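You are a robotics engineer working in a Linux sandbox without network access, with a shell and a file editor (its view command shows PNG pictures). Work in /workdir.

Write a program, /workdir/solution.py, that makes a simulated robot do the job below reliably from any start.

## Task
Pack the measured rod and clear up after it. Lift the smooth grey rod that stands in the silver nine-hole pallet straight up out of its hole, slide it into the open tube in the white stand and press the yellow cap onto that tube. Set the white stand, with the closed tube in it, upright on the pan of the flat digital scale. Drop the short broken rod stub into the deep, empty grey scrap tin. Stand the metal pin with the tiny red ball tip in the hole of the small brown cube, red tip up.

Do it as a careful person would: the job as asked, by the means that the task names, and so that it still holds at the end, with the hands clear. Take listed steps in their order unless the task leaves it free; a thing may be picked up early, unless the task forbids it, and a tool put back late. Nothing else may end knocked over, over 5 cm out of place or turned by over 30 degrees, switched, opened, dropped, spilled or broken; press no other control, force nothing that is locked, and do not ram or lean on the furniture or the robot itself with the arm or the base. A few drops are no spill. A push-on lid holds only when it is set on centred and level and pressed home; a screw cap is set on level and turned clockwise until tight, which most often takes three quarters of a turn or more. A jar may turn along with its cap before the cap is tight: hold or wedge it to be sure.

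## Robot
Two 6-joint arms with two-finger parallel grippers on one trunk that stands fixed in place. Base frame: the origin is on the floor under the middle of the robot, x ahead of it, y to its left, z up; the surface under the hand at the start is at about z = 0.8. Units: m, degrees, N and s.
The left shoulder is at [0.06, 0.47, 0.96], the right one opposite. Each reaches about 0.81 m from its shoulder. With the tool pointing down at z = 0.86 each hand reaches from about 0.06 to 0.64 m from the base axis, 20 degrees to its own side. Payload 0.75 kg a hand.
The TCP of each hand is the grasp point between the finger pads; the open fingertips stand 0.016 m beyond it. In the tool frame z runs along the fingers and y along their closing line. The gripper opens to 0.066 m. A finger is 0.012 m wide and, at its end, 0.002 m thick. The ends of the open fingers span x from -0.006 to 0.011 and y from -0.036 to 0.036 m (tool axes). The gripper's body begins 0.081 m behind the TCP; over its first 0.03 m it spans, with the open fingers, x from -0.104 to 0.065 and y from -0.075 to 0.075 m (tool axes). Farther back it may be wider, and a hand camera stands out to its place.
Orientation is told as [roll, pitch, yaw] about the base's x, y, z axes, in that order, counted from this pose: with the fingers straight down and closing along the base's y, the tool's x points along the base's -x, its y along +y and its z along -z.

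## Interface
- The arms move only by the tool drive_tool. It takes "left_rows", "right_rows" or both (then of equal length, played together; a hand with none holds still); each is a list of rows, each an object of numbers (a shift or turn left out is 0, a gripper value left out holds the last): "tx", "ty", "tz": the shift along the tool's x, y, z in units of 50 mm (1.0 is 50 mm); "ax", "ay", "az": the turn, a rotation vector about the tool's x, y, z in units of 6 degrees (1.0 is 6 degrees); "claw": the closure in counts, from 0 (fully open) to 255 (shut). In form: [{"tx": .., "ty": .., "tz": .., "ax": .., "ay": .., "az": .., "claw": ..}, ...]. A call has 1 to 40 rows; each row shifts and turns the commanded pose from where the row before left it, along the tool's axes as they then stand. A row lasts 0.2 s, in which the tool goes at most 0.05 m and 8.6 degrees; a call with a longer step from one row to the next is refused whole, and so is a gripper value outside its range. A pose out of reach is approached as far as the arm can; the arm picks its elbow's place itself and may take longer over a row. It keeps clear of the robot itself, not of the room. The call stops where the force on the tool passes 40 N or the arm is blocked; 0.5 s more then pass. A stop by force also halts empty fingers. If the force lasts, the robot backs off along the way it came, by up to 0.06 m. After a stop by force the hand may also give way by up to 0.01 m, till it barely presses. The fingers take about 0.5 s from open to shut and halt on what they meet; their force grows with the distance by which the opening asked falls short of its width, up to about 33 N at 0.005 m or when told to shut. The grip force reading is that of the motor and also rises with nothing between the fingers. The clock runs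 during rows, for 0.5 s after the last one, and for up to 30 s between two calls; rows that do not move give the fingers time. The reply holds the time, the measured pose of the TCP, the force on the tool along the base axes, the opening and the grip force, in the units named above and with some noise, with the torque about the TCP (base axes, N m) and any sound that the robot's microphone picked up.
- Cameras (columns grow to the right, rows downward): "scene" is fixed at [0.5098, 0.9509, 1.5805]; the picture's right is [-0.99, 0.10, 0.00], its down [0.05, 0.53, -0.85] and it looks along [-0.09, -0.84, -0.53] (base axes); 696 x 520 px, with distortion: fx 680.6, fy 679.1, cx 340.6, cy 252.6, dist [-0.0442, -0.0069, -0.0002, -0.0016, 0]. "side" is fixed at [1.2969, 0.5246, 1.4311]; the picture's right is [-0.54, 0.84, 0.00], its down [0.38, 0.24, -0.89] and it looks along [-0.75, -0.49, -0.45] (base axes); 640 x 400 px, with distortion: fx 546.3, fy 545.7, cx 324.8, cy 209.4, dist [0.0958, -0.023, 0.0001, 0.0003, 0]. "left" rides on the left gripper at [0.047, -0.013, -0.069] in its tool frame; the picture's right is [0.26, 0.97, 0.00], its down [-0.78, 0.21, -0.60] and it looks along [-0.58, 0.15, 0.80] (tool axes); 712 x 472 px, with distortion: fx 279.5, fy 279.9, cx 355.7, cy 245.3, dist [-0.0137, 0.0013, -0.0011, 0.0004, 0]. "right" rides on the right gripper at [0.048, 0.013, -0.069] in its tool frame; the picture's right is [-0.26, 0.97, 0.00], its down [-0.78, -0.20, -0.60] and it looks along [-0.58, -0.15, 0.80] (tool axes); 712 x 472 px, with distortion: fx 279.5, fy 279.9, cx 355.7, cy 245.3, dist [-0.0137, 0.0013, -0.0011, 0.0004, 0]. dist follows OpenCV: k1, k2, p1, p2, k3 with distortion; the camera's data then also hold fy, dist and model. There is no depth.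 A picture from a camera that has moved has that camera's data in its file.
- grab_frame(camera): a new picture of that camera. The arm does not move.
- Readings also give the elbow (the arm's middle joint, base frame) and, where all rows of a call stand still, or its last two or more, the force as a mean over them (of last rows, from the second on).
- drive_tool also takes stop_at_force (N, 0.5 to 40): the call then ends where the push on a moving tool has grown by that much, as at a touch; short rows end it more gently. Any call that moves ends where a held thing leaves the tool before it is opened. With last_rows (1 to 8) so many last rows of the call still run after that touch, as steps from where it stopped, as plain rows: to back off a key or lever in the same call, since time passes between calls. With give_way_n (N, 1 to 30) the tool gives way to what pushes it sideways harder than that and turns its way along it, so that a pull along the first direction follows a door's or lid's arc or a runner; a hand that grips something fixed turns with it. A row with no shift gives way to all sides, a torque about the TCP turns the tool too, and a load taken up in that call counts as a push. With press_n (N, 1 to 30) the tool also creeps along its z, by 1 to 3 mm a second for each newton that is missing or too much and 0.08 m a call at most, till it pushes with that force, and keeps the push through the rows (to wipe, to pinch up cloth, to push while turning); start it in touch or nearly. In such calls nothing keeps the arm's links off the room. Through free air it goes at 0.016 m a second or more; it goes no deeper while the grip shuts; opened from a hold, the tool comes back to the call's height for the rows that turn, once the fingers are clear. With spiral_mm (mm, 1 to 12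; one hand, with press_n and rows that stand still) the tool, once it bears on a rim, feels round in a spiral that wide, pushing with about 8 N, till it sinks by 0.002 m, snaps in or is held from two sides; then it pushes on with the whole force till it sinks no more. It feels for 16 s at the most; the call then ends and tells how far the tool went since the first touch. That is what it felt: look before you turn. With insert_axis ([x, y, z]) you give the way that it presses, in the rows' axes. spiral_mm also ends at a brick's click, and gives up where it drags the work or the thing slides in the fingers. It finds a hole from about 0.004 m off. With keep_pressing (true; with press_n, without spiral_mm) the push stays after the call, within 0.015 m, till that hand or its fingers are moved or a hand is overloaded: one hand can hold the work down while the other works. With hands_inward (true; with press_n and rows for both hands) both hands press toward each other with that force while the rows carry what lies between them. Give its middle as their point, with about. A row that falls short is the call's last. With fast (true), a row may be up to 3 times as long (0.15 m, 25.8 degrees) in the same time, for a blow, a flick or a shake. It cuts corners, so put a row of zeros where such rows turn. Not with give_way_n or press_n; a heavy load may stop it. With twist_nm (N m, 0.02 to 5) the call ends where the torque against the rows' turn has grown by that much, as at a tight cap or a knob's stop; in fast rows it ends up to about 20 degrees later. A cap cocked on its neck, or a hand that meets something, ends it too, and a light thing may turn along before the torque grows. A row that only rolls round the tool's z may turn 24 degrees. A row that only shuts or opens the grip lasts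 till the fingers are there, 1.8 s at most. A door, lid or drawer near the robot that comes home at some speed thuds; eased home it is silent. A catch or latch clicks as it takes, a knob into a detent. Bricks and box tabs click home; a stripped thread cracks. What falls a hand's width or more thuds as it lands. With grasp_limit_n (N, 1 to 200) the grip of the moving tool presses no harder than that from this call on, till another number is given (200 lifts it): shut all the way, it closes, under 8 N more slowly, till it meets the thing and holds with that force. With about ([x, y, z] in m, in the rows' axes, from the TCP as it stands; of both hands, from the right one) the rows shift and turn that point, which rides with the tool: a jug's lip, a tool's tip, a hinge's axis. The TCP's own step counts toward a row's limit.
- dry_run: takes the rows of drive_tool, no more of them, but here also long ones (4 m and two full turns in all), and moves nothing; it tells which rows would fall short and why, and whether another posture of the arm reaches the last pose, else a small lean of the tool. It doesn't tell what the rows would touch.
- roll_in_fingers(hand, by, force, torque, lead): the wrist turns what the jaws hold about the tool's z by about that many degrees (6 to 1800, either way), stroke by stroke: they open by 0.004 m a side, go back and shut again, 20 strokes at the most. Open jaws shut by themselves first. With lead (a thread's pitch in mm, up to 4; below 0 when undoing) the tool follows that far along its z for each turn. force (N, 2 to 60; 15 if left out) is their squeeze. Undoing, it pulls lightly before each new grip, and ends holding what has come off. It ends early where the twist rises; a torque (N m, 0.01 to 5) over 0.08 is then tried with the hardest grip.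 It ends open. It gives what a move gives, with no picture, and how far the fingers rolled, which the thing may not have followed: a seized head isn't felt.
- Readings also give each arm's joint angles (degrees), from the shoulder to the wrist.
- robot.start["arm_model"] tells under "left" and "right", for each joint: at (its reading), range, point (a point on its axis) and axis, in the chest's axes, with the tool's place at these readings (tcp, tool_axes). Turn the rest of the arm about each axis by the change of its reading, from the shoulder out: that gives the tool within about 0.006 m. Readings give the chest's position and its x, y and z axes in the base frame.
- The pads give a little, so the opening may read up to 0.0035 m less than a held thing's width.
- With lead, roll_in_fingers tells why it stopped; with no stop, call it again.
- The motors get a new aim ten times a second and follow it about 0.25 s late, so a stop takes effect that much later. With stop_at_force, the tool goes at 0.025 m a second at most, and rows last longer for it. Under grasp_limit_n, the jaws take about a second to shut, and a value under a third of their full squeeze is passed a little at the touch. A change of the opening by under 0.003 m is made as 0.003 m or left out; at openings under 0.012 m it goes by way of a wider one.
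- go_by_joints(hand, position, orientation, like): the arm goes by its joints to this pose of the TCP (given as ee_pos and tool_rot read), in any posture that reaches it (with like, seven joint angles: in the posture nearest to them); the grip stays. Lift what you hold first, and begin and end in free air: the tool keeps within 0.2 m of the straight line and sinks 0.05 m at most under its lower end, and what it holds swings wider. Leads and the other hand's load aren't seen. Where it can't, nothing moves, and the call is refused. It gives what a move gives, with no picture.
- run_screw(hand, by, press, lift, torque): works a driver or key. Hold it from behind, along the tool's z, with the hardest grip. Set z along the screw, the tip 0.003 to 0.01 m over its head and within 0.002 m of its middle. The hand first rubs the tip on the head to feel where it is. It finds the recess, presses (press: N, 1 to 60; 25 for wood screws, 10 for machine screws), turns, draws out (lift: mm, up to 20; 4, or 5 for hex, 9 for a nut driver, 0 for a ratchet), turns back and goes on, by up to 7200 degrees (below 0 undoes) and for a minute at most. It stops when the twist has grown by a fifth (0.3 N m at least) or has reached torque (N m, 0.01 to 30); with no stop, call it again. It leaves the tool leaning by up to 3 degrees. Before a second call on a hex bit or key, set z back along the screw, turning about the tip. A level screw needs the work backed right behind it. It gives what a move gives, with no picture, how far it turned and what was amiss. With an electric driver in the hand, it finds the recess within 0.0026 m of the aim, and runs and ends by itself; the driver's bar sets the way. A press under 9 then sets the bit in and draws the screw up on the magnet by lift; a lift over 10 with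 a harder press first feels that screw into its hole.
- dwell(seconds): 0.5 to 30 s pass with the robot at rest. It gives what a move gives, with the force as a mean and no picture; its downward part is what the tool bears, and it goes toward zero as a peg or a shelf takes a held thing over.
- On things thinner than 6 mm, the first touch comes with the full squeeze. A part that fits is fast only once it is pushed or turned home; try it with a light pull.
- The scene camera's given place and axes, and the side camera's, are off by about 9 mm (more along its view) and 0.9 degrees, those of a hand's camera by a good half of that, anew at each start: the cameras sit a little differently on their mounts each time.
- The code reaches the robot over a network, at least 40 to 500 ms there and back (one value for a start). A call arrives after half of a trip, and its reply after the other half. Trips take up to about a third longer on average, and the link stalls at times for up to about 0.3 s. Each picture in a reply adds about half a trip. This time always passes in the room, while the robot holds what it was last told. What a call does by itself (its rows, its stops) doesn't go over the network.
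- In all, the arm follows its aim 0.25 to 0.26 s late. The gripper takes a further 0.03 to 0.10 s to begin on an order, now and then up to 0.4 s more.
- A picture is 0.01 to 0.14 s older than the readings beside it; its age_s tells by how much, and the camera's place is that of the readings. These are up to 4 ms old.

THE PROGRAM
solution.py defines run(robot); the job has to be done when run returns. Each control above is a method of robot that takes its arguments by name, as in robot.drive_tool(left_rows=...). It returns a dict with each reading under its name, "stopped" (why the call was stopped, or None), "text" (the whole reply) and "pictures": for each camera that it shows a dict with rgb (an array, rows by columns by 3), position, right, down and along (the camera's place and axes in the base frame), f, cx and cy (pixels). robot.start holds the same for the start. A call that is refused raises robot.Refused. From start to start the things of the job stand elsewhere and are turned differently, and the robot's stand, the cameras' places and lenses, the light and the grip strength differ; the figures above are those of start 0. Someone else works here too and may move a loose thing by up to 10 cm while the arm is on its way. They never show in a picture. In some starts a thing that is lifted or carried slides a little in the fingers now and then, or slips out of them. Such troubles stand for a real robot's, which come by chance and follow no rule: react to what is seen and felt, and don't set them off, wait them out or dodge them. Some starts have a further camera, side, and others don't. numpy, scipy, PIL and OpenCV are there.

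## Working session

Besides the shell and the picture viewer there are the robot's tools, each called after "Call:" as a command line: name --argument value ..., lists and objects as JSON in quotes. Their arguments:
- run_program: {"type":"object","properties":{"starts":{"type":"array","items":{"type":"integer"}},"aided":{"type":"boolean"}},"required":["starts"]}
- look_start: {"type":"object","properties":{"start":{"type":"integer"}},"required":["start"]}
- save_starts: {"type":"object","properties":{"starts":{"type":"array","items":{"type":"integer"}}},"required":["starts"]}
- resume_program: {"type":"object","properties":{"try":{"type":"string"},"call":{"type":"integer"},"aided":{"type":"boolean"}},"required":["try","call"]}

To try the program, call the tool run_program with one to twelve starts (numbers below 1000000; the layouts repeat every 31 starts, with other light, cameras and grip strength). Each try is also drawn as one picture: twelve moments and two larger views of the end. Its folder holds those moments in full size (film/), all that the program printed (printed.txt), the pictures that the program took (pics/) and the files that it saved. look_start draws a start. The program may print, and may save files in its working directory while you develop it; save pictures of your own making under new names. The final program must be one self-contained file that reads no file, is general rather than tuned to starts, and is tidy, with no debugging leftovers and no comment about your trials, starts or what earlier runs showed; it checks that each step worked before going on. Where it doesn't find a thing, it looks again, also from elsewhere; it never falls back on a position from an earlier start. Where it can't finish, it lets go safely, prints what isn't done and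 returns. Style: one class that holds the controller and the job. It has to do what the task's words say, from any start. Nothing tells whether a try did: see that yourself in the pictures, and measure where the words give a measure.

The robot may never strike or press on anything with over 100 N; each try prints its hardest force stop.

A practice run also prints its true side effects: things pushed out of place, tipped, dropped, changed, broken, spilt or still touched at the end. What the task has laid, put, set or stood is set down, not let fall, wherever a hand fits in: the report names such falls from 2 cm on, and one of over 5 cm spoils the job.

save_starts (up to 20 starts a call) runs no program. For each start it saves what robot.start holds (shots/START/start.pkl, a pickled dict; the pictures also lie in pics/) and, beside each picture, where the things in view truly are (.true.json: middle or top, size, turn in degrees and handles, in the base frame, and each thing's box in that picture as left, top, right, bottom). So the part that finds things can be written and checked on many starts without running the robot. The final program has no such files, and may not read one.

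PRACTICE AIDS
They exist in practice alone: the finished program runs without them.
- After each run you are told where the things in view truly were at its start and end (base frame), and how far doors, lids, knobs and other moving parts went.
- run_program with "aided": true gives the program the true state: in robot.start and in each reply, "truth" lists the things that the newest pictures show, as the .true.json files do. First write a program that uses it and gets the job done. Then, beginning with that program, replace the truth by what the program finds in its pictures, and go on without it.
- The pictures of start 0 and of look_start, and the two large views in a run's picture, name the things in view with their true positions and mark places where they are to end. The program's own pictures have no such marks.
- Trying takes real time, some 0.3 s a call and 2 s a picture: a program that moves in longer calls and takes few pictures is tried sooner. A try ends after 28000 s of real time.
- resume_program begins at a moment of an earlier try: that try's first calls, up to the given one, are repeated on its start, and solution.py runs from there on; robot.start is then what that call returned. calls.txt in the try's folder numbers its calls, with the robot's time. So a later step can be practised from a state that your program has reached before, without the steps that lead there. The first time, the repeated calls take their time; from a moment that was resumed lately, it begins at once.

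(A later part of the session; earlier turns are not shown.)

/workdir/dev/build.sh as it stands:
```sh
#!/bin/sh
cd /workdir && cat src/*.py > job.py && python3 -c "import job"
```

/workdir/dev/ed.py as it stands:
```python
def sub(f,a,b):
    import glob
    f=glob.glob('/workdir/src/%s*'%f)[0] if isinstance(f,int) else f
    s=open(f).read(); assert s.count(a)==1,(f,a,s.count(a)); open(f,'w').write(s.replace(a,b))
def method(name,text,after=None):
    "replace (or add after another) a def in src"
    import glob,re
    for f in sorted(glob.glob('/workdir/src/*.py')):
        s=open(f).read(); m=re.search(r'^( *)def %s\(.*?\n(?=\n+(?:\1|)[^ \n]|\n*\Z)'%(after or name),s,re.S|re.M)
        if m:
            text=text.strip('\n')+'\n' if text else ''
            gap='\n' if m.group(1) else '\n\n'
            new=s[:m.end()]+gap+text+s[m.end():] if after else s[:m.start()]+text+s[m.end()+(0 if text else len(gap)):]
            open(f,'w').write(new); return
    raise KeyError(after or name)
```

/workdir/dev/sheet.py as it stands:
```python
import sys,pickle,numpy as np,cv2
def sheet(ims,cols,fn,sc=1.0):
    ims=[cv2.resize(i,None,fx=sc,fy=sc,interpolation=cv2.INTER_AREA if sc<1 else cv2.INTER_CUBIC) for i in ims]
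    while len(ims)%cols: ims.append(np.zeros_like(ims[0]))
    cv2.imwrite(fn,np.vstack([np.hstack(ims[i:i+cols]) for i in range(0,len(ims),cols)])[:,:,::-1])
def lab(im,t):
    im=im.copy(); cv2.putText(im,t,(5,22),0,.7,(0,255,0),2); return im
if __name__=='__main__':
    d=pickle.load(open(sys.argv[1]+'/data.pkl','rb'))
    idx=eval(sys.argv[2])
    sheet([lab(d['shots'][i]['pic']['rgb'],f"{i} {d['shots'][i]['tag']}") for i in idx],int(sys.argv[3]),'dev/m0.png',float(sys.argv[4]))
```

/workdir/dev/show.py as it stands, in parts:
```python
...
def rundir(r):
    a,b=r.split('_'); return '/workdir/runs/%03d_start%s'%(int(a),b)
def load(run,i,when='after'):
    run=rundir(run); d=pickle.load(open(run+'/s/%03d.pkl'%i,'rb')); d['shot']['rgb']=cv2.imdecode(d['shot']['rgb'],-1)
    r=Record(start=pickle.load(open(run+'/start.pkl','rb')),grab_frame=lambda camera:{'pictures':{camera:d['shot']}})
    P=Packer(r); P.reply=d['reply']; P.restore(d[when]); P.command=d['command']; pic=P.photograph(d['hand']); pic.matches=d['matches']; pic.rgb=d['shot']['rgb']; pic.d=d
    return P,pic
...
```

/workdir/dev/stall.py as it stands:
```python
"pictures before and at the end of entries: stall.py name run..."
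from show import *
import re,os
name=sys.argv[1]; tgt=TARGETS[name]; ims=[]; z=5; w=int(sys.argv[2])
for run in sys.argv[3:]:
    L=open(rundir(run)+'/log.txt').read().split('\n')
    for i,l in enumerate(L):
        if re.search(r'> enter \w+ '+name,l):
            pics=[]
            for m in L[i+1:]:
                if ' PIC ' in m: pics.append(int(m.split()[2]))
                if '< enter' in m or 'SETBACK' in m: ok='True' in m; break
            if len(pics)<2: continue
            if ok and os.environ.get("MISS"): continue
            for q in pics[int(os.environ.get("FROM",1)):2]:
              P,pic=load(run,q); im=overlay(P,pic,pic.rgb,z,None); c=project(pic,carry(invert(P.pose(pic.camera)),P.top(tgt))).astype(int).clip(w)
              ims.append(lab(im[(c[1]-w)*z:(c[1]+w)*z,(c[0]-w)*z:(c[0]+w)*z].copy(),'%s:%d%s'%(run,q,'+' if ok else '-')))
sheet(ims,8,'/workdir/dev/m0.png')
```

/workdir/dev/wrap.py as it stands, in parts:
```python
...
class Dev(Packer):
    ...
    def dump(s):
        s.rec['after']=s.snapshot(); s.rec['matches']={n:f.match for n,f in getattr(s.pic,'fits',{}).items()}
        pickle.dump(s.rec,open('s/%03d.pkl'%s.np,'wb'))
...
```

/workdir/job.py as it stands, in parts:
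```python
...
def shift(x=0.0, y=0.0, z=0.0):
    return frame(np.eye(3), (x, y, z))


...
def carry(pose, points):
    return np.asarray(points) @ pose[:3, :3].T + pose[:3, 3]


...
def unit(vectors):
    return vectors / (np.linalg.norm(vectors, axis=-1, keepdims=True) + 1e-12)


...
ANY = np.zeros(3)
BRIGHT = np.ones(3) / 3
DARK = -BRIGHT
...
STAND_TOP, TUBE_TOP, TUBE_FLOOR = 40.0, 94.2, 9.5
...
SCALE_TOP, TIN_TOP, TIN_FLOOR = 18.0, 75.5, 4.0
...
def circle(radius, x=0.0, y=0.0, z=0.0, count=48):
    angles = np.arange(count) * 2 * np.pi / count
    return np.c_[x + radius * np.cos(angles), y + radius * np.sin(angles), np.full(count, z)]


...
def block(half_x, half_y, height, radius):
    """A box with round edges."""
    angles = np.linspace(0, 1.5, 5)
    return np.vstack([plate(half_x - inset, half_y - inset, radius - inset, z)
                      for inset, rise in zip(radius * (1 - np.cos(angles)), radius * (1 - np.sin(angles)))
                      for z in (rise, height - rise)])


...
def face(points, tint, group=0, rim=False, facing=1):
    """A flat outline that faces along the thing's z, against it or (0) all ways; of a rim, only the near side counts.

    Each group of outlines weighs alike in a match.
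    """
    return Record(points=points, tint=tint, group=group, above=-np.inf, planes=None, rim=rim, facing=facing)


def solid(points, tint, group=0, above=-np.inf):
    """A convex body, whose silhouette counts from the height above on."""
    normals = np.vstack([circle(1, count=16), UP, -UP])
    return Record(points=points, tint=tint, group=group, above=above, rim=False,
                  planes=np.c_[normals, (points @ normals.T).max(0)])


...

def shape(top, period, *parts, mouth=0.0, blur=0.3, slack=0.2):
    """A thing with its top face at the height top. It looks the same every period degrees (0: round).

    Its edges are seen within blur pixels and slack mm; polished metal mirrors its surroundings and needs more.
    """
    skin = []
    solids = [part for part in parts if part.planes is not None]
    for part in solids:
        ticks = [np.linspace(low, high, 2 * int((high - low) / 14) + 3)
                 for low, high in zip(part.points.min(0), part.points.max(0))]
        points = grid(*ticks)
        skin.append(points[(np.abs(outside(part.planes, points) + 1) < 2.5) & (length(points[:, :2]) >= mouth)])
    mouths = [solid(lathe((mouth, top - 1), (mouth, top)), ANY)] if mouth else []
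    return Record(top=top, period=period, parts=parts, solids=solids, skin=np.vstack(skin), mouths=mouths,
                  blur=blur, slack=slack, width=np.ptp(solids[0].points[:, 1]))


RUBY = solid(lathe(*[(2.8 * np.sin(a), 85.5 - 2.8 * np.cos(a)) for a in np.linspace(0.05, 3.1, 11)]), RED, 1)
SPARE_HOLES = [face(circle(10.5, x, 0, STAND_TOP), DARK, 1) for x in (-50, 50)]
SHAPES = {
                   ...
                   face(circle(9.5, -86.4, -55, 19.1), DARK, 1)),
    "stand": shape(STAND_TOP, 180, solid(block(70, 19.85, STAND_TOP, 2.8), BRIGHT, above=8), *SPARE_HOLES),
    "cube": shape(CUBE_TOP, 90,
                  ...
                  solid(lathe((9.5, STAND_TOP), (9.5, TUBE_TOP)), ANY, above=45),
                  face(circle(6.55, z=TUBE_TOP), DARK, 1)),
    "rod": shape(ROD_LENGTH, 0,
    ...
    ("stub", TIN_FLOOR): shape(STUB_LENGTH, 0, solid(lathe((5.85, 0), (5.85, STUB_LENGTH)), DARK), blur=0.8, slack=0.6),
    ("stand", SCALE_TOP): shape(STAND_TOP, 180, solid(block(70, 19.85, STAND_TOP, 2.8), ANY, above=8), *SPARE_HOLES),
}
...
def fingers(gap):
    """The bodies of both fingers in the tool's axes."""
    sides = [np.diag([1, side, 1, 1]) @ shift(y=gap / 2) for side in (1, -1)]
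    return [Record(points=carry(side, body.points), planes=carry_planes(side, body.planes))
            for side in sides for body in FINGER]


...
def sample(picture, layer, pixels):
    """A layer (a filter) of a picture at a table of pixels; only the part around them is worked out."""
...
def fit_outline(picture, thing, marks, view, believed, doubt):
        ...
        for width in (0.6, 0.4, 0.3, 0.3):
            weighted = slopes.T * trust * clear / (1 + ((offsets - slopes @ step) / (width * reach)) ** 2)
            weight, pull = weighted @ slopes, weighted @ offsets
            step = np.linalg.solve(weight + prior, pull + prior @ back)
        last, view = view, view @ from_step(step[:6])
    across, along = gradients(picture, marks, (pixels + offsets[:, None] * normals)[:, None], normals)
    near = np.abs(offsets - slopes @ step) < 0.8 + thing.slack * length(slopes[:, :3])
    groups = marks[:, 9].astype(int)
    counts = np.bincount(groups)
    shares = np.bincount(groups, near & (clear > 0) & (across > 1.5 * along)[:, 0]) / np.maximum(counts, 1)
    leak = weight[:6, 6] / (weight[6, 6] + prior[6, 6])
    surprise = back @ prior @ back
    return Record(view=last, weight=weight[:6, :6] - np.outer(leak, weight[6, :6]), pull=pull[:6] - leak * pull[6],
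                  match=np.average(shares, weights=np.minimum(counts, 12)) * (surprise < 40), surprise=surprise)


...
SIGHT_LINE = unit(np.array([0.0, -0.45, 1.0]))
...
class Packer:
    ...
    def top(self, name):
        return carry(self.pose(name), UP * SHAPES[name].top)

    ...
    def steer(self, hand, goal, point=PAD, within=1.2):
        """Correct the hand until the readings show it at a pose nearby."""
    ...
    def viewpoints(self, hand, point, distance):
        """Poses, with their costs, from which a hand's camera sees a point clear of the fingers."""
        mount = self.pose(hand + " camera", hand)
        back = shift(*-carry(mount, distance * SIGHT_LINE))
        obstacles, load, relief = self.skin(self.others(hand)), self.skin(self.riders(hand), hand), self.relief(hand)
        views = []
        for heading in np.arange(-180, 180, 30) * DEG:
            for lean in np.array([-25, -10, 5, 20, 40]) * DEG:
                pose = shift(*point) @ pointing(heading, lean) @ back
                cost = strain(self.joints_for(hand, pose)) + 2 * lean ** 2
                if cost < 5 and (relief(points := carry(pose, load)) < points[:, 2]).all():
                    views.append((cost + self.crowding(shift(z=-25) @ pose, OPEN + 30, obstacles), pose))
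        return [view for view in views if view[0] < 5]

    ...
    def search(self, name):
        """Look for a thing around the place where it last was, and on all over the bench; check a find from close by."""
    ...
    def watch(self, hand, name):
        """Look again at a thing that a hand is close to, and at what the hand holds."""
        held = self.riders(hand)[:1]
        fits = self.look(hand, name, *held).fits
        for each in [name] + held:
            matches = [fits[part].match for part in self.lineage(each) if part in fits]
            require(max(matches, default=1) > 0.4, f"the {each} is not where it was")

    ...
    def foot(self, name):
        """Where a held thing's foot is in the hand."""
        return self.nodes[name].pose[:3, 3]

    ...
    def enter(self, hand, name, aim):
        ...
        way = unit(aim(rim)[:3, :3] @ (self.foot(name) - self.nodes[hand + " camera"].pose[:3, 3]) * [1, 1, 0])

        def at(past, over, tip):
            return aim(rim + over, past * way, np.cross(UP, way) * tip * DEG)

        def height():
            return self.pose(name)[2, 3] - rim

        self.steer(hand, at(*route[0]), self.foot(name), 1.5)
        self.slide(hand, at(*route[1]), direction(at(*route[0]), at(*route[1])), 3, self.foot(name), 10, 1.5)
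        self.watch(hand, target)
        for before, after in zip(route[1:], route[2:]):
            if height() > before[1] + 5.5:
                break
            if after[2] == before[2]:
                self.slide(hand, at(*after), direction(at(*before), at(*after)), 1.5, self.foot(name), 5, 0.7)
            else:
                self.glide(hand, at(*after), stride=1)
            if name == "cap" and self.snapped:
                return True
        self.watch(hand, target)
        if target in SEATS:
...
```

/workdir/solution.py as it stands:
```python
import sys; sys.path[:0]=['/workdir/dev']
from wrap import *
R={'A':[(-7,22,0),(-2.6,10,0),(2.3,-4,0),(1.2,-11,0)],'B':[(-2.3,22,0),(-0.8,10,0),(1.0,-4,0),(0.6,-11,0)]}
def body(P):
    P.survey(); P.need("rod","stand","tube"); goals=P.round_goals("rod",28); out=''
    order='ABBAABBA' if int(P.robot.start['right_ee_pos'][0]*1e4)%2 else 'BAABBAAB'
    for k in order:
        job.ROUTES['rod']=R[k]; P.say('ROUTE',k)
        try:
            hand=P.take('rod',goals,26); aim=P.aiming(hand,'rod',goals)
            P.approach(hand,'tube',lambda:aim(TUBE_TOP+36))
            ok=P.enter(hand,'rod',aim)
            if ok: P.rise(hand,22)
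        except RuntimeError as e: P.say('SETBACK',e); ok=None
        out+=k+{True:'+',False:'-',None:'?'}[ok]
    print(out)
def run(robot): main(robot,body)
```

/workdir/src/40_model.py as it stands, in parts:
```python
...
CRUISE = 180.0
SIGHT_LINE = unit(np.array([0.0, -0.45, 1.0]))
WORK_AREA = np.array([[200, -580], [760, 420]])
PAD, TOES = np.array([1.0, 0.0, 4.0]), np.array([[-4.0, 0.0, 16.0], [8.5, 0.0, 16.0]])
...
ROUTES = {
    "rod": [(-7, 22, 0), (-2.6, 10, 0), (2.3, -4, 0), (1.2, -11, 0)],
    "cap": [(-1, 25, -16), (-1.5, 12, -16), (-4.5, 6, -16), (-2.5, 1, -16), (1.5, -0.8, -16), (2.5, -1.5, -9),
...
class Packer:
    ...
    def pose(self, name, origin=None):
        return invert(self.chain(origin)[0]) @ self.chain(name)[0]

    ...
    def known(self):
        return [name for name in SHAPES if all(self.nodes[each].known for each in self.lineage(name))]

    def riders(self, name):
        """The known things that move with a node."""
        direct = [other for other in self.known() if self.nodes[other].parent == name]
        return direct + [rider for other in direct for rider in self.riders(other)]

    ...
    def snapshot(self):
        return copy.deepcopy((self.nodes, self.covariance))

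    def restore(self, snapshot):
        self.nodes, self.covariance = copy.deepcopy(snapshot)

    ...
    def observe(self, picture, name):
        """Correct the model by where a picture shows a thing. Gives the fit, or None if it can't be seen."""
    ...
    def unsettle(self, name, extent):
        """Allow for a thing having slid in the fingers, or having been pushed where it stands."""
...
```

```bash
cd /workdir/dev; cat > pale.py <<'EOF'
"matches of tube and stand in saved pictures: pale.py out runs"
from show import *
import re,os
R={}
for run in sys.argv[2:]:
    for l in open(rundir(run)+'/log.txt'):
        if ' PIC ' in l and re.search(r'(tube|stand) 0\.[0-7]',l):
            q=int(l.split()[2]); P,pic=load(run,q)
            for n in ('tube','stand'):
                if n in pic.matches and n in P.known():
                    b=P.snapshot(); f=P.observe(pic,n); P.restore(b)
                    if f: R[run,q,n]=f.match
pickle.dump(R,open('/tmp/'+sys.argv[1],'wb'))
EOF
RUNS="29_64 29_63 28_52 28_53 28_58 28_60 28_61 28_62 24_40 24_41 24_43 24_45 24_48"
./py pale.py a $RUNS
cat > e.py <<'EOF'
from ed import *
sub(20,'''def shape(top, period, *parts, mouth=0.0, blur=0.3, slack=0.2):
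    """A thing with its top face at the height top. It looks the same every period degrees (0: round).

    Its edges are seen within blur pixels and slack mm; polished metal mirrors its surroundings and needs more.
    """''','''def shape(top, period, *parts, mouth=0.0, blur=0.3, slack=0.2, pale=False):
    """A thing with its top face at the height top. It looks the same every period degrees (0: round).

    Its edges are seen within blur pixels and slack mm; polished metal mirrors its surroundings and needs more.
    The silhouette of a pale thing may be washed out.
    """''')
sub(20,'blur=blur, slack=slack, width','blur=blur, slack=slack, pale=pale, width')
sub(20,'face(circle(6.55, z=TUBE_TOP), DARK, 1)),','face(circle(6.55, z=TUBE_TOP), DARK, 1), pale=True),')
sub(20,'''    ("stand", SCALE_TOP): shape(STAND_TOP, 180, solid(block(70, 19.85, STAND_TOP, 2.8), ANY, above=8), *SPARE_HOLES),''','''    ("stand", SCALE_TOP): shape(STAND_TOP, 180, solid(STAND_BODY, ANY, above=8), *SPARE_HOLES, pale=True),''')
sub(20,'solid(block(70, 19.85, STAND_TOP, 2.8), BRIGHT, above=8)','solid(STAND_BODY, BRIGHT, above=8)')
sub(20,'SPARE_HOLES = [','STAND_BODY = block(70, 19.85, STAND_TOP, 2.8)\nSPARE_HOLES = [')
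sub(30,'''    counts = np.bincount(groups)
    shares = np.bincount(groups, near & (clear > 0) & (across > 1.5 * along)[:, 0]) / np.maximum(counts, 1)
''','''    matched = near & (clear > 0) & (across > 1.5 * along)[:, 0]
    washed_out = thing.pale & (groups != 1) & ~matched & (sample(picture, soft, pixels[:, None]).mean((1, 2)) > 240)
    counts = np.bincount(groups, ~washed_out) + 1e-6
    shares = np.bincount(groups, matched) / counts
''')
sub(50,'''        """Poses, with their costs, from which a hand's camera sees a point clear of the fingers."""
        mount = self.pose(hand + " camera", hand)
        back = shift(*-carry(mount, distance * SIGHT_LINE))
''','''        """Poses, with their costs, from which a hand's camera sees a point clear of the fingers and their load."""
        sight_line = unit(np.array([0.45 if self.riders(hand) else 0.0, -0.45, 1.0]))
        back = shift(*-carry(self.pose(hand + " camera", hand), distance * sight_line))
''')
sub(40,'SIGHT_LINE = unit(np.array([0.0, -0.45, 1.0]))\n','')
sub(40,'"rod": [(-7, 22, 0), (-2.6, 10, 0), (2.3, -4, 0), (1.2, -11, 0)],','"rod": [(-19, 20, 0), (-3.4, 10, 0), (2.7, -9, 0)],')
sub(60,'''        self.steer(hand, at(*route[0]), self.foot(name), 1.5)
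''','''        self.steer(hand, at(*route[0]), self.foot(name), 1.5)
        if name == "rod":
            # The long rod turns in the fingers at the least touch. Here its foot stands out against the white tube.
            self.unsettle(name, 0.4)
            self.watch(hand, target)
''')
EOF
./py e.py; ./build.sh; grep -l SIGHT_LINE *.py; ./py pale.py b $RUNS; cat > t.py <<'EOF'
import pickle,numpy as np
a,b=(pickle.load(open('/tmp/'+k,'rb')) for k in 'ab')
print(len(a),sum(v<.6 for v in a.values()),sum(v<.6 for v in b.values()))
print(' '.join('%s:%d %s %.2f>%.2f|'%(*k,a[k],b[k]) for k in a if a[k]<.62))
EOF
./py t.py
```

```text
e.py
169 17 12
29_64:22 tube 0.52>0.89| 29_64:67 tube 0.47>0.47| 29_64:74 tube 0.50>0.78| 29_64:85 tube 0.38>0.38| 29_64:86 tube 0.62>0.89| 28_52:39 tube 0.53>0.53| 28_52:50 tube 0.42>0.92| 28_53:32 tube 0.50>0.50| 28_61:29 stand 0.56>0.56| 28_61:35 tube 0.52>0.52| 28_62:38 tube 0.45>0.45| 24_40:15 tube 0.30>0.30| 24_40:35 tube 0.00>0.00| 24_40:105 tube 0.50>1.00| 24_43:32 tube 0.53>0.56| 24_43:43 tube 0.48>0.67| 24_45:32 tube 0.49>0.49| 24_48:33 tube 0.50>0.52|
```

```bash
cd /workdir; sed -i "s/^R=.*/R={'A':[(-19,20,0),(-3.4,10,0),(2.7,-9,0)],'B':[(-19,20,0),(-1.8,10,0),(1.0,-9,0)]}/; s/'ABBAABBA'/'ABBAAB'/; s/'BAABBAAB'/'BAABBA'/" solution.py; cp solution.py dev/exp_rod.py
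```

```text
(no output)
```

Call:
run_program --starts '[44,56,57,69,64,47]' --aided true

```text
start 44: the program ran to its end; ended at 347 s after 246 calls; force stops 0; side effects: pallet rod is still touched; picture: runs/030_start44/film.png
truly, at the start (base frame, m): carbide rod blank middle [0.519, -0.385, 0.894], turned -180.0 degrees; yellow cap packing tube top [0.55, -0.258, 0.809], turned -180.0 degrees; packing tube middle [0.55, -0.258, 0.85], turned -180.0 degrees; tube stand middle [0.55, -0.258, 0.82], turned -180.0 degrees; flat digital scale pan top [0.588, -0.108, 0.818], turned -90.0 degrees; broken rod stub middle [0.391, -0.099, 0.815], turned 83.0 degrees; carbide scrap tin middle [0.383, -0.024, 0.838], turned -169.0 degrees; ruby tipped master pin middle [0.455, -0.389, 0.869], turned -180.0 degrees; master pin stand bore top [0.37, -0.308, 0.808], turned -180.0 degrees; aluminium rod pallet middle [0.482, -0.427, 0.833], turned -180.0 degrees; oil felt tin middle [0.38, 0.172, 0.808], turned -180.0 degrees; master pin stand middle [0.37, -0.308, 0.82], turned -180.0 degrees; machine hatch door middle [0.39, -0.645, 1.366], slid to 0.0 (shut 0.0, open 0.37); flat digital scale tare button middle [0.484, -0.163, 0.819], slid to -0.0 (shut 0.0, open 0.002); chuck jaw middle [0.35, -0.807, 1.145], slid to -0.0 (shut 0.0, open 0.003); tube cap middle [0.42, -0.238, 0.814], turned -180.0 degrees
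truly, at the end (base frame, m): carbide rod blank middle [0.547, -0.26, 0.964], turned 169.0 degrees; yellow cap packing tube top [0.551, -0.258, 0.809], turned 180.0 degrees; packing tube middle [0.551, -0.258, 0.85], turned 180.0 degrees; tube stand middle [0.55, -0.258, 0.82], turned -180.0 degrees; flat digital scale pan top [0.588, -0.108, 0.818], turned -90.0 degrees; broken rod stub middle [0.391, -0.099, 0.815], turned 83.0 degrees; carbide scrap tin middle [0.383, -0.024, 0.838], turned -169.0 degrees; ruby tipped master pin middle [0.454, -0.389, 0.869], turned 180.0 degrees; master pin stand bore top [0.37, -0.308, 0.808], turned -180.0 degrees; flat digital scale tare button middle [0.484, -0.163, 0.819], slid to -0.0 (shut 0.0, open 0.002); tube cap middle [0.42, -0.238, 0.814], turned -180.0 degrees; aluminium rod pallet middle [0.482, -0.427, 0.833], turned -180.0 degrees; flat digital scale middle [0.57, -0.108, 0.809], turned -90.0 degrees; master pin stand middle [0.37, -0.308, 0.82], turned -180.0 degrees; felt oiling block middle [0.39, 0.292, 0.812], turned -165.0 degrees; steel setting block middle [0.782, -0.132, 0.811], turned -180.0 degrees
truly, parts that move: machine hatch door slides from 0 (shut) to 370 (open) mm: 0 at the start, 0 to 0 on the way, 0 at the end; flat digital scale tare button slides from 0 (shut) to 2 (open) mm: -0 at the start, -0 to -0 on the way, -0 at the end; chuck jaw slides from 0 (shut) to 3 (open) mm: -0 at the start, -0 to -0 on the way, -0 at the end; ink pad lid turns from 0 (shut) to 180 (open) degrees: 180 at the start, 180 to 180 on the way, 180 at the end
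A+B+B+A+A+B-

start 56: the program ran to its end; ended at 416 s after 238 calls; force stops 0; side effects: pallet rod is still touched; picture: runs/030_start56/film.png
truly, at the start (base frame, m): carbide rod blank middle [0.469, -0.201, 0.894], turned 180.0 degrees; yellow cap packing tube top [0.5, -0.075, 0.809], turned 180.0 degrees; packing tube middle [0.5, -0.075, 0.85], turned 180.0 degrees; tube stand middle [0.5, -0.075, 0.82], turned 180.0 degrees; flat digital scale pan top [0.538, 0.075, 0.818], turned -90.0 degrees; broken rod stub middle [0.348, 0.113, 0.815], turned -156.0 degrees; carbide scrap tin middle [0.348, 0.243, 0.838], turned -161.0 degrees; ruby tipped master pin middle [0.405, -0.206, 0.869], turned 180.0 degrees; master pin stand bore top [0.32, -0.125, 0.808], turned 180.0 degrees; tube cap middle [0.37, -0.055, 0.814], turned 180.0 degrees; flat digital scale tare button middle [0.434, 0.02, 0.819], slid to -0.0 (shut 0.0, open 0.002); master pin stand middle [0.32, -0.125, 0.82], turned 180.0 degrees; aluminium rod pallet middle [0.432, -0.243, 0.833], turned 180.0 degrees; flat digital scale middle [0.52, 0.075, 0.809], turned -90.0 degrees; oil felt tin middle [0.33, 0.355, 0.808], turned 180.0 degrees
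truly, at the end (base frame, m): carbide rod blank middle [0.502, -0.073, 0.96], turned -171.0 degrees; yellow cap packing tube top [0.5, -0.075, 0.809], turned -180.0 degrees; packing tube middle [0.5, -0.075, 0.85], turned -180.0 degrees; tube stand middle [0.5, -0.075, 0.82], turned 180.0 degrees; flat digital scale pan top [0.538, 0.075, 0.818], turned -90.0 degrees; broken rod stub middle [0.348, 0.113, 0.815], turned -156.0 degrees; carbide scrap tin middle [0.348, 0.243, 0.838], turned -161.0 degrees; ruby tipped master pin middle [0.404, -0.206, 0.869], turned 180.0 degrees; master pin stand bore top [0.32, -0.125, 0.808], turned 180.0 degrees; flat digital scale tare button middle [0.434, 0.02, 0.819], slid to -0.0 (shut 0.0, open 0.002); tube cap middle [0.37, -0.055, 0.814], turned 180.0 degrees; flat digital scale middle [0.52, 0.075, 0.809], turned -90.0 degrees; aluminium rod pallet middle [0.432, -0.243, 0.833], turned 180.0 degrees; master pin stand middle [0.32, -0.125, 0.82], turned 180.0 degrees; felt oiling block middle [0.34, 0.475, 0.812], turned -165.0 degrees; oil felt tin middle [0.33, 0.355, 0.808], turned 180.0 degrees
truly, parts that move: flat digital scale tare button slides from 0 (shut) to 2 (open) mm: -0 at the start, -0 to -0 on the way, -0 at the end; machine hatch door slides from 0 (shut) to 370 (open) mm: 0 at the start, 0 to 0 on the way, 0 at the end; ink pad lid turns from 0 (shut) to 180 (open) degrees: 180 at the start, 180 to 180 on the way, 180 at the end; measuring spindle turns from 0 (shut) to 360 (open) degrees: 0 at the start, 0 to 0 on the way, 0 at the end
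B-A-A-B+B+A+

start 57: the program ran to its end; ended at 396 s after 254 calls; force stops 0; side effects: pallet rod is still touched; picture: runs/030_start57/film.png
truly, at the start (base frame, m): carbide rod blank middle [0.569, -0.34, 0.894], turned 180.0 degrees; yellow cap packing tube top [0.6, -0.214, 0.809], turned 180.0 degrees; packing tube middle [0.6, -0.214, 0.85], turned 180.0 degrees; tube stand middle [0.6, -0.214, 0.82], turned 180.0 degrees; flat digital scale pan top [0.638, -0.064, 0.818], turned -90.0 degrees; broken rod stub middle [0.422, 0.042, 0.815], turned 81.0 degrees; carbide scrap tin middle [0.489, 0.102, 0.838], turned -81.0 degrees; ruby tipped master pin middle [0.505, -0.345, 0.869], turned 180.0 degrees; master pin stand bore top [0.42, -0.264, 0.808], turned 180.0 degrees; master pin stand middle [0.42, -0.264, 0.82], turned 180.0 degrees; oil felt tin middle [0.43, 0.216, 0.808], turned 180.0 degrees; tube cap middle [0.47, -0.194, 0.814], turned 180.0 degrees; flat digital scale tare button middle [0.534, -0.119, 0.819], slid to -0.0 (shut 0.0, open 0.002); aluminium rod pallet middle [0.532, -0.382, 0.833], turned 180.0 degrees; flat digital scale middle [0.62, -0.064, 0.809], turned -90.0 degrees; felt oiling block middle [0.44, 0.336, 0.812], turned -165.0 degrees
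truly, at the end (base frame, m): carbide rod blank middle [0.6, -0.215, 0.966], turned 167.0 degrees; yellow cap packing tube top [0.599, -0.215, 0.809], turned -179.0 degrees; packing tube middle [0.599, -0.215, 0.85], turned -179.0 degrees; tube stand middle [0.6, -0.214, 0.82], turned 180.0 degrees; flat digital scale pan top [0.638, -0.064, 0.818], turned -90.0 degrees; broken rod stub middle [0.422, 0.042, 0.815], turned 81.0 degrees; carbide scrap tin middle [0.489, 0.102, 0.838], turned -81.0 degrees; ruby tipped master pin middle [0.504, -0.345, 0.869], turned 180.0 degrees; master pin stand bore top [0.42, -0.264, 0.808], turned 180.0 degrees; flat digital scale tare button middle [0.534, -0.119, 0.819], slid to -0.0 (shut 0.0, open 0.002); tube cap middle [0.47, -0.194, 0.814], turned 180.0 degrees; aluminium rod pallet middle [0.532, -0.382, 0.833], turned 180.0 degrees; flat digital scale middle [0.62, -0.064, 0.809], turned -90.0 degrees; master pin stand middle [0.42, -0.264, 0.82], turned 180.0 degrees; steel setting block middle [0.832, -0.132, 0.811], turned 180.0 degrees; rubber stamp middle [0.45, 0.55, 0.839], turned -100.0 degrees
truly, parts that move: flat digital scale tare button slides from 0 (shut) to 2 (open) mm: -0 at the start, -0 to -0 on the way, -0 at the end; ink pad lid turns from 0 (shut) to 180 (open) degrees: 180 at the start, 180 to 180 on the way, 180 at the end; machine hatch door slides from 0 (shut) to 370 (open) mm: 0 at the start, 0 to 0 on the way, 0 at the end
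B+A+A+B+B-A-

start 69: the program ran to its end; ended at 390 s after 244 calls; force stops 0; side effects: pallet rod is still touched; picture: runs/030_start69/film.png
truly, at the start (base frame, m): carbide rod blank middle [0.569, -0.217, 0.894], turned 180.0 degrees; yellow cap packing tube top [0.6, -0.091, 0.809], turned 180.0 degrees; packing tube middle [0.6, -0.091, 0.85], turned 180.0 degrees; tube stand middle [0.6, -0.091, 0.82], turned 180.0 degrees; flat digital scale pan top [0.638, 0.059, 0.818], turned -90.0 degrees; broken rod stub middle [0.509, -0.059, 0.815], turned -53.0 degrees; carbide scrap tin middle [0.427, 0.215, 0.838], turned -166.0 degrees; ruby tipped master pin middle [0.505, -0.222, 0.869], turned 180.0 degrees; master pin stand bore top [0.42, -0.141, 0.808], turned 180.0 degrees; master pin stand middle [0.42, -0.141, 0.82], turned 180.0 degrees; tube cap middle [0.47, -0.071, 0.814], turned 180.0 degrees; aluminium rod pallet middle [0.532, -0.259, 0.833], turned 180.0 degrees; flat digital scale tare button middle [0.534, 0.004, 0.819], slid to -0.0 (shut 0.0, open 0.002); oil felt tin middle [0.43, 0.339, 0.808], turned 180.0 degrees; flat digital scale middle [0.62, 0.059, 0.809], turned -90.0 degrees
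truly, at the end (base frame, m): carbide rod blank middle [0.599, -0.093, 0.965], turned 154.0 degrees; yellow cap packing tube top [0.6, -0.091, 0.809], turned 178.0 degrees; packing tube middle [0.6, -0.091, 0.85], turned 178.0 degrees; tube stand middle [0.6, -0.091, 0.82], turned 180.0 degrees; flat digital scale pan top [0.638, 0.059, 0.818], turned -90.0 degrees; broken rod stub middle [0.509, -0.059, 0.815], turned -53.0 degrees; carbide scrap tin middle [0.427, 0.215, 0.838], turned -166.0 degrees; ruby tipped master pin middle [0.504, -0.222, 0.869], turned 180.0 degrees; master pin stand bore top [0.42, -0.141, 0.808], turned 180.0 degrees; flat digital scale tare button middle [0.534, 0.004, 0.819], slid to -0.0 (shut 0.0, open 0.002); tube cap middle [0.47, -0.071, 0.814], turned 180.0 degrees; aluminium rod pallet middle [0.532, -0.259, 0.833], turned 180.0 degrees; flat digital scale middle [0.62, 0.059, 0.809], turned -90.0 degrees; master pin stand middle [0.42, -0.141, 0.82], turned 180.0 degrees; felt oiling block middle [0.44, 0.459, 0.812], turned -165.0 degrees; steel setting block middle [0.832, -0.132, 0.811], turned 180.0 degrees
truly, parts that move: flat digital scale tare button slides from 0 (shut) to 2 (open) mm: -0 at the start, -0 to -0 on the way, -0 at the end; ink pad lid turns from 0 (shut) to 180 (open) degrees: 180 at the start, 180 to 180 on the way, 180 at the end; machine hatch door slides from 0 (shut) to 370 (open) mm: 0 at the start, 0 to 0 on the way, 0 at the end
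A-B-B-A-A+B-

start 64: the program ran to its end; ended at 372 s after 249 calls; force stops 0; side effects: pallet rod is still touched; picture: runs/030_start64/film.png
truly, at the start (base frame, m): carbide rod blank middle [0.5, -0.326, 0.894], turned 180.0 degrees; yellow cap packing tube top [0.531, -0.2, 0.809], turned 180.0 degrees; packing tube middle [0.531, -0.2, 0.85], turned 180.0 degrees; tube stand middle [0.531, -0.2, 0.82], turned 180.0 degrees; flat digital scale pan top [0.569, -0.05, 0.818], turned -90.0 degrees; broken rod stub middle [0.353, -0.013, 0.815], turned 133.0 degrees; carbide scrap tin middle [0.49, 0.124, 0.838], turned 64.0 degrees; ruby tipped master pin middle [0.436, -0.331, 0.869], turned 180.0 degrees; master pin stand bore top [0.351, -0.25, 0.808], turned 180.0 degrees; master pin stand middle [0.351, -0.25, 0.82], turned 180.0 degrees; flat digital scale tare button middle [0.465, -0.105, 0.819], slid to -0.0 (shut 0.0, open 0.002); tube cap middle [0.401, -0.18, 0.814], turned 180.0 degrees; aluminium rod pallet middle [0.463, -0.368, 0.833], turned 180.0 degrees; oil felt tin middle [0.361, 0.23, 0.808], turned 180.0 degrees; flat digital scale middle [0.551, -0.05, 0.809], turned -90.0 degrees; felt oiling block middle [0.371, 0.35, 0.812], turned -165.0 degrees
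truly, at the end (base frame, m): carbide rod blank middle [0.533, -0.199, 0.96], turned 177.0 degrees; yellow cap packing tube top [0.531, -0.2, 0.809], turned -180.0 degrees; packing tube middle [0.531, -0.2, 0.85], turned -180.0 degrees; tube stand middle [0.531, -0.2, 0.82], turned 180.0 degrees; flat digital scale pan top [0.569, -0.05, 0.818], turned -90.0 degrees; broken rod stub middle [0.353, -0.013, 0.815], turned 133.0 degrees; carbide scrap tin middle [0.49, 0.124, 0.838], turned 64.0 degrees; ruby tipped master pin middle [0.435, -0.331, 0.869], turned 180.0 degrees; master pin stand bore top [0.351, -0.25, 0.808], turned 180.0 degrees; flat digital scale tare button middle [0.465, -0.105, 0.819], slid to -0.0 (shut 0.0, open 0.002); tube cap middle [0.401, -0.18, 0.814], turned 180.0 degrees; aluminium rod pallet middle [0.463, -0.368, 0.833], turned 180.0 degrees; flat digital scale middle [0.551, -0.05, 0.809], turned -90.0 degrees; rubber stamp middle [0.35, 0.5, 0.839], turned -100.0 degrees; master pin stand middle [0.351, -0.25, 0.82], turned 180.0 degrees; felt oiling block middle [0.371, 0.35, 0.812], turned -165.0 degrees
truly, parts that move: flat digital scale tare button slides from 0 (shut) to 2 (open) mm: -0 at the start, -0 to -0 on the way, -0 at the end; ink pad lid turns from 0 (shut) to 180 (open) degrees: 180 at the start, 180 to 180 on the way, 180 at the end
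B-A+A+B-B+A+

start 47: the program ran to its end; ended at 351 s after 250 calls; force stops 0; side effects: pallet rod is still touched; picture: runs/030_start47/film.png
truly, at the start (base frame, m): carbide rod blank middle [0.519, -0.342, 0.894], turned 180.0 degrees; yellow cap packing tube top [0.55, -0.216, 0.809], turned 180.0 degrees; packing tube middle [0.55, -0.216, 0.85], turned 180.0 degrees; tube stand middle [0.55, -0.216, 0.82], turned 180.0 degrees; flat digital scale pan top [0.588, -0.066, 0.818], turned -90.0 degrees; broken rod stub middle [0.4, -0.02, 0.815], turned -151.0 degrees; carbide scrap tin middle [0.396, 0.09, 0.838], turned -85.0 degrees; ruby tipped master pin middle [0.455, -0.347, 0.869], turned 180.0 degrees; master pin stand bore top [0.37, -0.266, 0.808], turned 180.0 degrees; rubber stamp middle [0.4, 0.55, 0.839], turned -100.0 degrees; felt oiling block middle [0.39, 0.334, 0.812], turned -165.0 degrees; bench brush middle [0.617, 0.497, 0.822], turned -160.0 degrees; ink pad lid middle [0.415, 0.677, 0.803], turned to 180.0 degrees (shut 0.0, open 180.0); oil felt tin middle [0.38, 0.214, 0.808], turned 180.0 degrees; master pin stand middle [0.37, -0.266, 0.82], turned 180.0 degrees; ink pad middle [0.415, 0.749, 0.807], turned 180.0 degrees
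truly, at the end (base frame, m): carbide rod blank middle [0.549, -0.216, 0.963], turned 178.0 degrees; yellow cap packing tube top [0.549, -0.216, 0.809], turned 178.0 degrees; packing tube middle [0.549, -0.216, 0.85], turned 178.0 degrees; tube stand middle [0.55, -0.216, 0.82], turned 180.0 degrees; flat digital scale pan top [0.588, -0.066, 0.818], turned -90.0 degrees; broken rod stub middle [0.4, -0.02, 0.815], turned -151.0 degrees; carbide scrap tin middle [0.396, 0.09, 0.838], turned -85.0 degrees; ruby tipped master pin middle [0.454, -0.347, 0.869], turned 180.0 degrees; master pin stand bore top [0.37, -0.266, 0.808], turned 180.0 degrees; flat digital scale tare button middle [0.484, -0.121, 0.819], slid to -0.0 (shut 0.0, open 0.002); tube cap middle [0.42, -0.196, 0.814], turned 180.0 degrees; aluminium rod pallet middle [0.482, -0.384, 0.833], turned 180.0 degrees; flat digital scale middle [0.57, -0.066, 0.809], turned -90.0 degrees; master pin stand middle [0.37, -0.266, 0.82], turned 180.0 degrees; rubber stamp middle [0.4, 0.55, 0.839], turned -100.0 degrees; felt oiling block middle [0.39, 0.334, 0.812], turned -165.0 degrees
truly, parts that move: ink pad lid turns from 0 (shut) to 180 (open) degrees: 180 at the start, 180 to 180 on the way, 180 at the end; flat digital scale tare button slides from 0 (shut) to 2 (open) mm: -0 at the start, -0 to -0 on the way, -0 at the end; machine hatch door slides from 0 (shut) to 370 (open) mm: 0 at the start, 0 to 0 on the way, 0 at the end
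A-B+B-A+A-B+
```

```bash
cd /workdir/dev; sed -i 's/for q in pics\[int(os.environ.get("FROM",1)):2\]/for q in pics[int(os.environ.get("FROM",1)):int(os.environ.get("TO",2))]/; s/sheet(ims,8,/sheet(ims,int(os.environ.get("COLS",8)),/; s/z=5; w/z=int(os.environ.get("Z",5)); w/; s/c=project(pic,carry(invert(P.pose(pic.camera)),P.top(tgt)))/c=project(pic,P.pose(name,pic.camera)[:3,3])/' stall.py; sed -i "s/            if len(pics)<2: continue/            if name=='rod' and int(r)>=30: pics=pics[1:]\n            if len(pics)<2: continue/" ent.py ent2.py; MISS=1 FROM=0 TO=3 COLS=9 Z=4 ./py stall.py rod 26 30_56 30_69 30_64 30_47 30_57 >/dev/null; ALL=1 ./py ent.py rod 030
```

```text
30_44 71 + model at rim -0.5 -0.1 err -0.4 -0.2 0.1 sum -0.9 -0.3
30_44 102 + model at rim -1.0 -0.3 err 0.0 -0.1 -0.4 sum -1.0 -0.4
30_44 130 + model at rim -0.2 0.6 err -0.6 -0.2 -0.4 sum -0.8 0.4
30_44 163 + model at rim -0.3 0.9 err -0.5 0.3 -0.1 sum -0.8 1.2
30_44 193 + model at rim -1.1 -0.3 err -0.7 -0.1 0.2 sum -1.8 -0.4
30_44 225 - model at rim -0.9 0.6 err -0.8 0.1 -0.2 sum -1.8 0.7
30_47 72 - model at rim -1.2 -1.0 err -0.1 -0.8 0.5 sum -1.3 -1.8
30_47 99 + model at rim -0.2 -0.0 err -0.6 -0.1 0.1 sum -0.7 -0.1
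30_47 132 - model at rim -1.9 -1.2 err -0.6 -0.1 0.0 sum -2.5 -1.3
30_47 160 + model at rim -0.1 -0.1 err -0.8 -0.0 0.0 sum -0.8 -0.1
30_47 191 - model at rim -2.7 -0.6 err -1.1 -0.2 0.3 sum -3.8 -0.8
30_47 231 + model at rim 0.4 0.7 err -1.3 -0.2 0.8 sum -0.9 0.6
30_56 71 - model at rim -2.7 -0.6 err -0.8 -0.7 0.2 sum -3.5 -1.4
30_56 99 - model at rim -1.2 -0.5 err -0.8 -0.7 -0.5 sum -2.1 -1.2
30_56 132 - model at rim -1.6 -0.0 err -1.2 -1.5 0.8 sum -2.8 -1.5
30_56 158 + model at rim -0.2 -0.6 err -1.5 -0.8 0.1 sum -1.7 -1.4
30_56 189 + model at rim -0.5 -0.5 err -1.2 0.3 0.1 sum -1.8 -0.2
30_56 220 + model at rim -0.9 -0.8 err -1.5 -0.2 0.2 sum -2.4 -1.0
30_57 73 + model at rim 0.1 0.3 err -0.2 -0.5 -1.0 sum -0.1 -0.2
30_57 105 + model at rim -0.2 0.9 err -0.9 -0.2 -0.2 sum -1.0 0.8
30_57 141 + model at rim -0.3 -0.5 err -0.5 -0.1 -1.1 sum -0.8 -0.7
30_57 173 + model at rim 0.0 -0.3 err -0.5 -0.2 -0.9 sum -0.5 -0.5
30_57 205 - model at rim -0.8 -0.3 err -0.4 -0.5 -0.4 sum -1.2 -0.8
30_57 234 - model at rim -3.0 -0.8 err -0.8 0.5 -0.9 sum -3.8 -0.4
30_64 75 - model at rim 3.3 -2.8 err -1.1 -0.1 -0.4 sum 2.2 -2.9
30_64 103 + model at rim -0.3 0.0 err -0.8 -0.7 0.3 sum -1.1 -0.7
30_64 136 + model at rim -2.7 -0.3 err -0.4 -0.2 -0.0 sum -3.1 -0.4
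30_64 170 - model at rim -2.2 0.2 err -0.5 -0.5 -0.1 sum -2.7 -0.4
30_64 198 + model at rim -0.1 -0.6 err -1.1 -0.8 0.3 sum -1.2 -1.5
30_64 230 + model at rim -2.0 -0.4 err -0.5 -0.4 0.3 sum -2.5 -0.8
30_69 74 - model at rim -0.6 0.1 err -0.8 -0.3 0.1 sum -1.4 -0.2
30_69 110 - model at rim -2.1 0.6 err -1.2 -0.7 0.0 sum -3.3 -0.1
30_69 139 - model at rim -1.4 0.0 err -1.4 -0.8 0.7 sum -2.8 -0.8
30_69 165 - model at rim -1.3 0.4 err -1.0 -0.6 0.8 sum -2.3 -0.2
30_69 201 + model at rim -0.1 0.2 err -0.1 0.0 -0.2 sum -0.2 0.2
30_69 232 - model at rim -1.1 -0.3 err -0.2 -0.2 -0.3 sum -1.3 -0.6
1 20 [-0.5  -0.05 -0.7  -0.23 -0.08 -1.21 -0.28] [0.71 0.5  0.43 0.29 0.46 0.76 0.66]
0 16 [-1.34 -0.4  -0.81 -0.45  0.02 -2.14 -0.85] [1.39 0.81 0.35 0.44 0.49 1.41 0.81]
```

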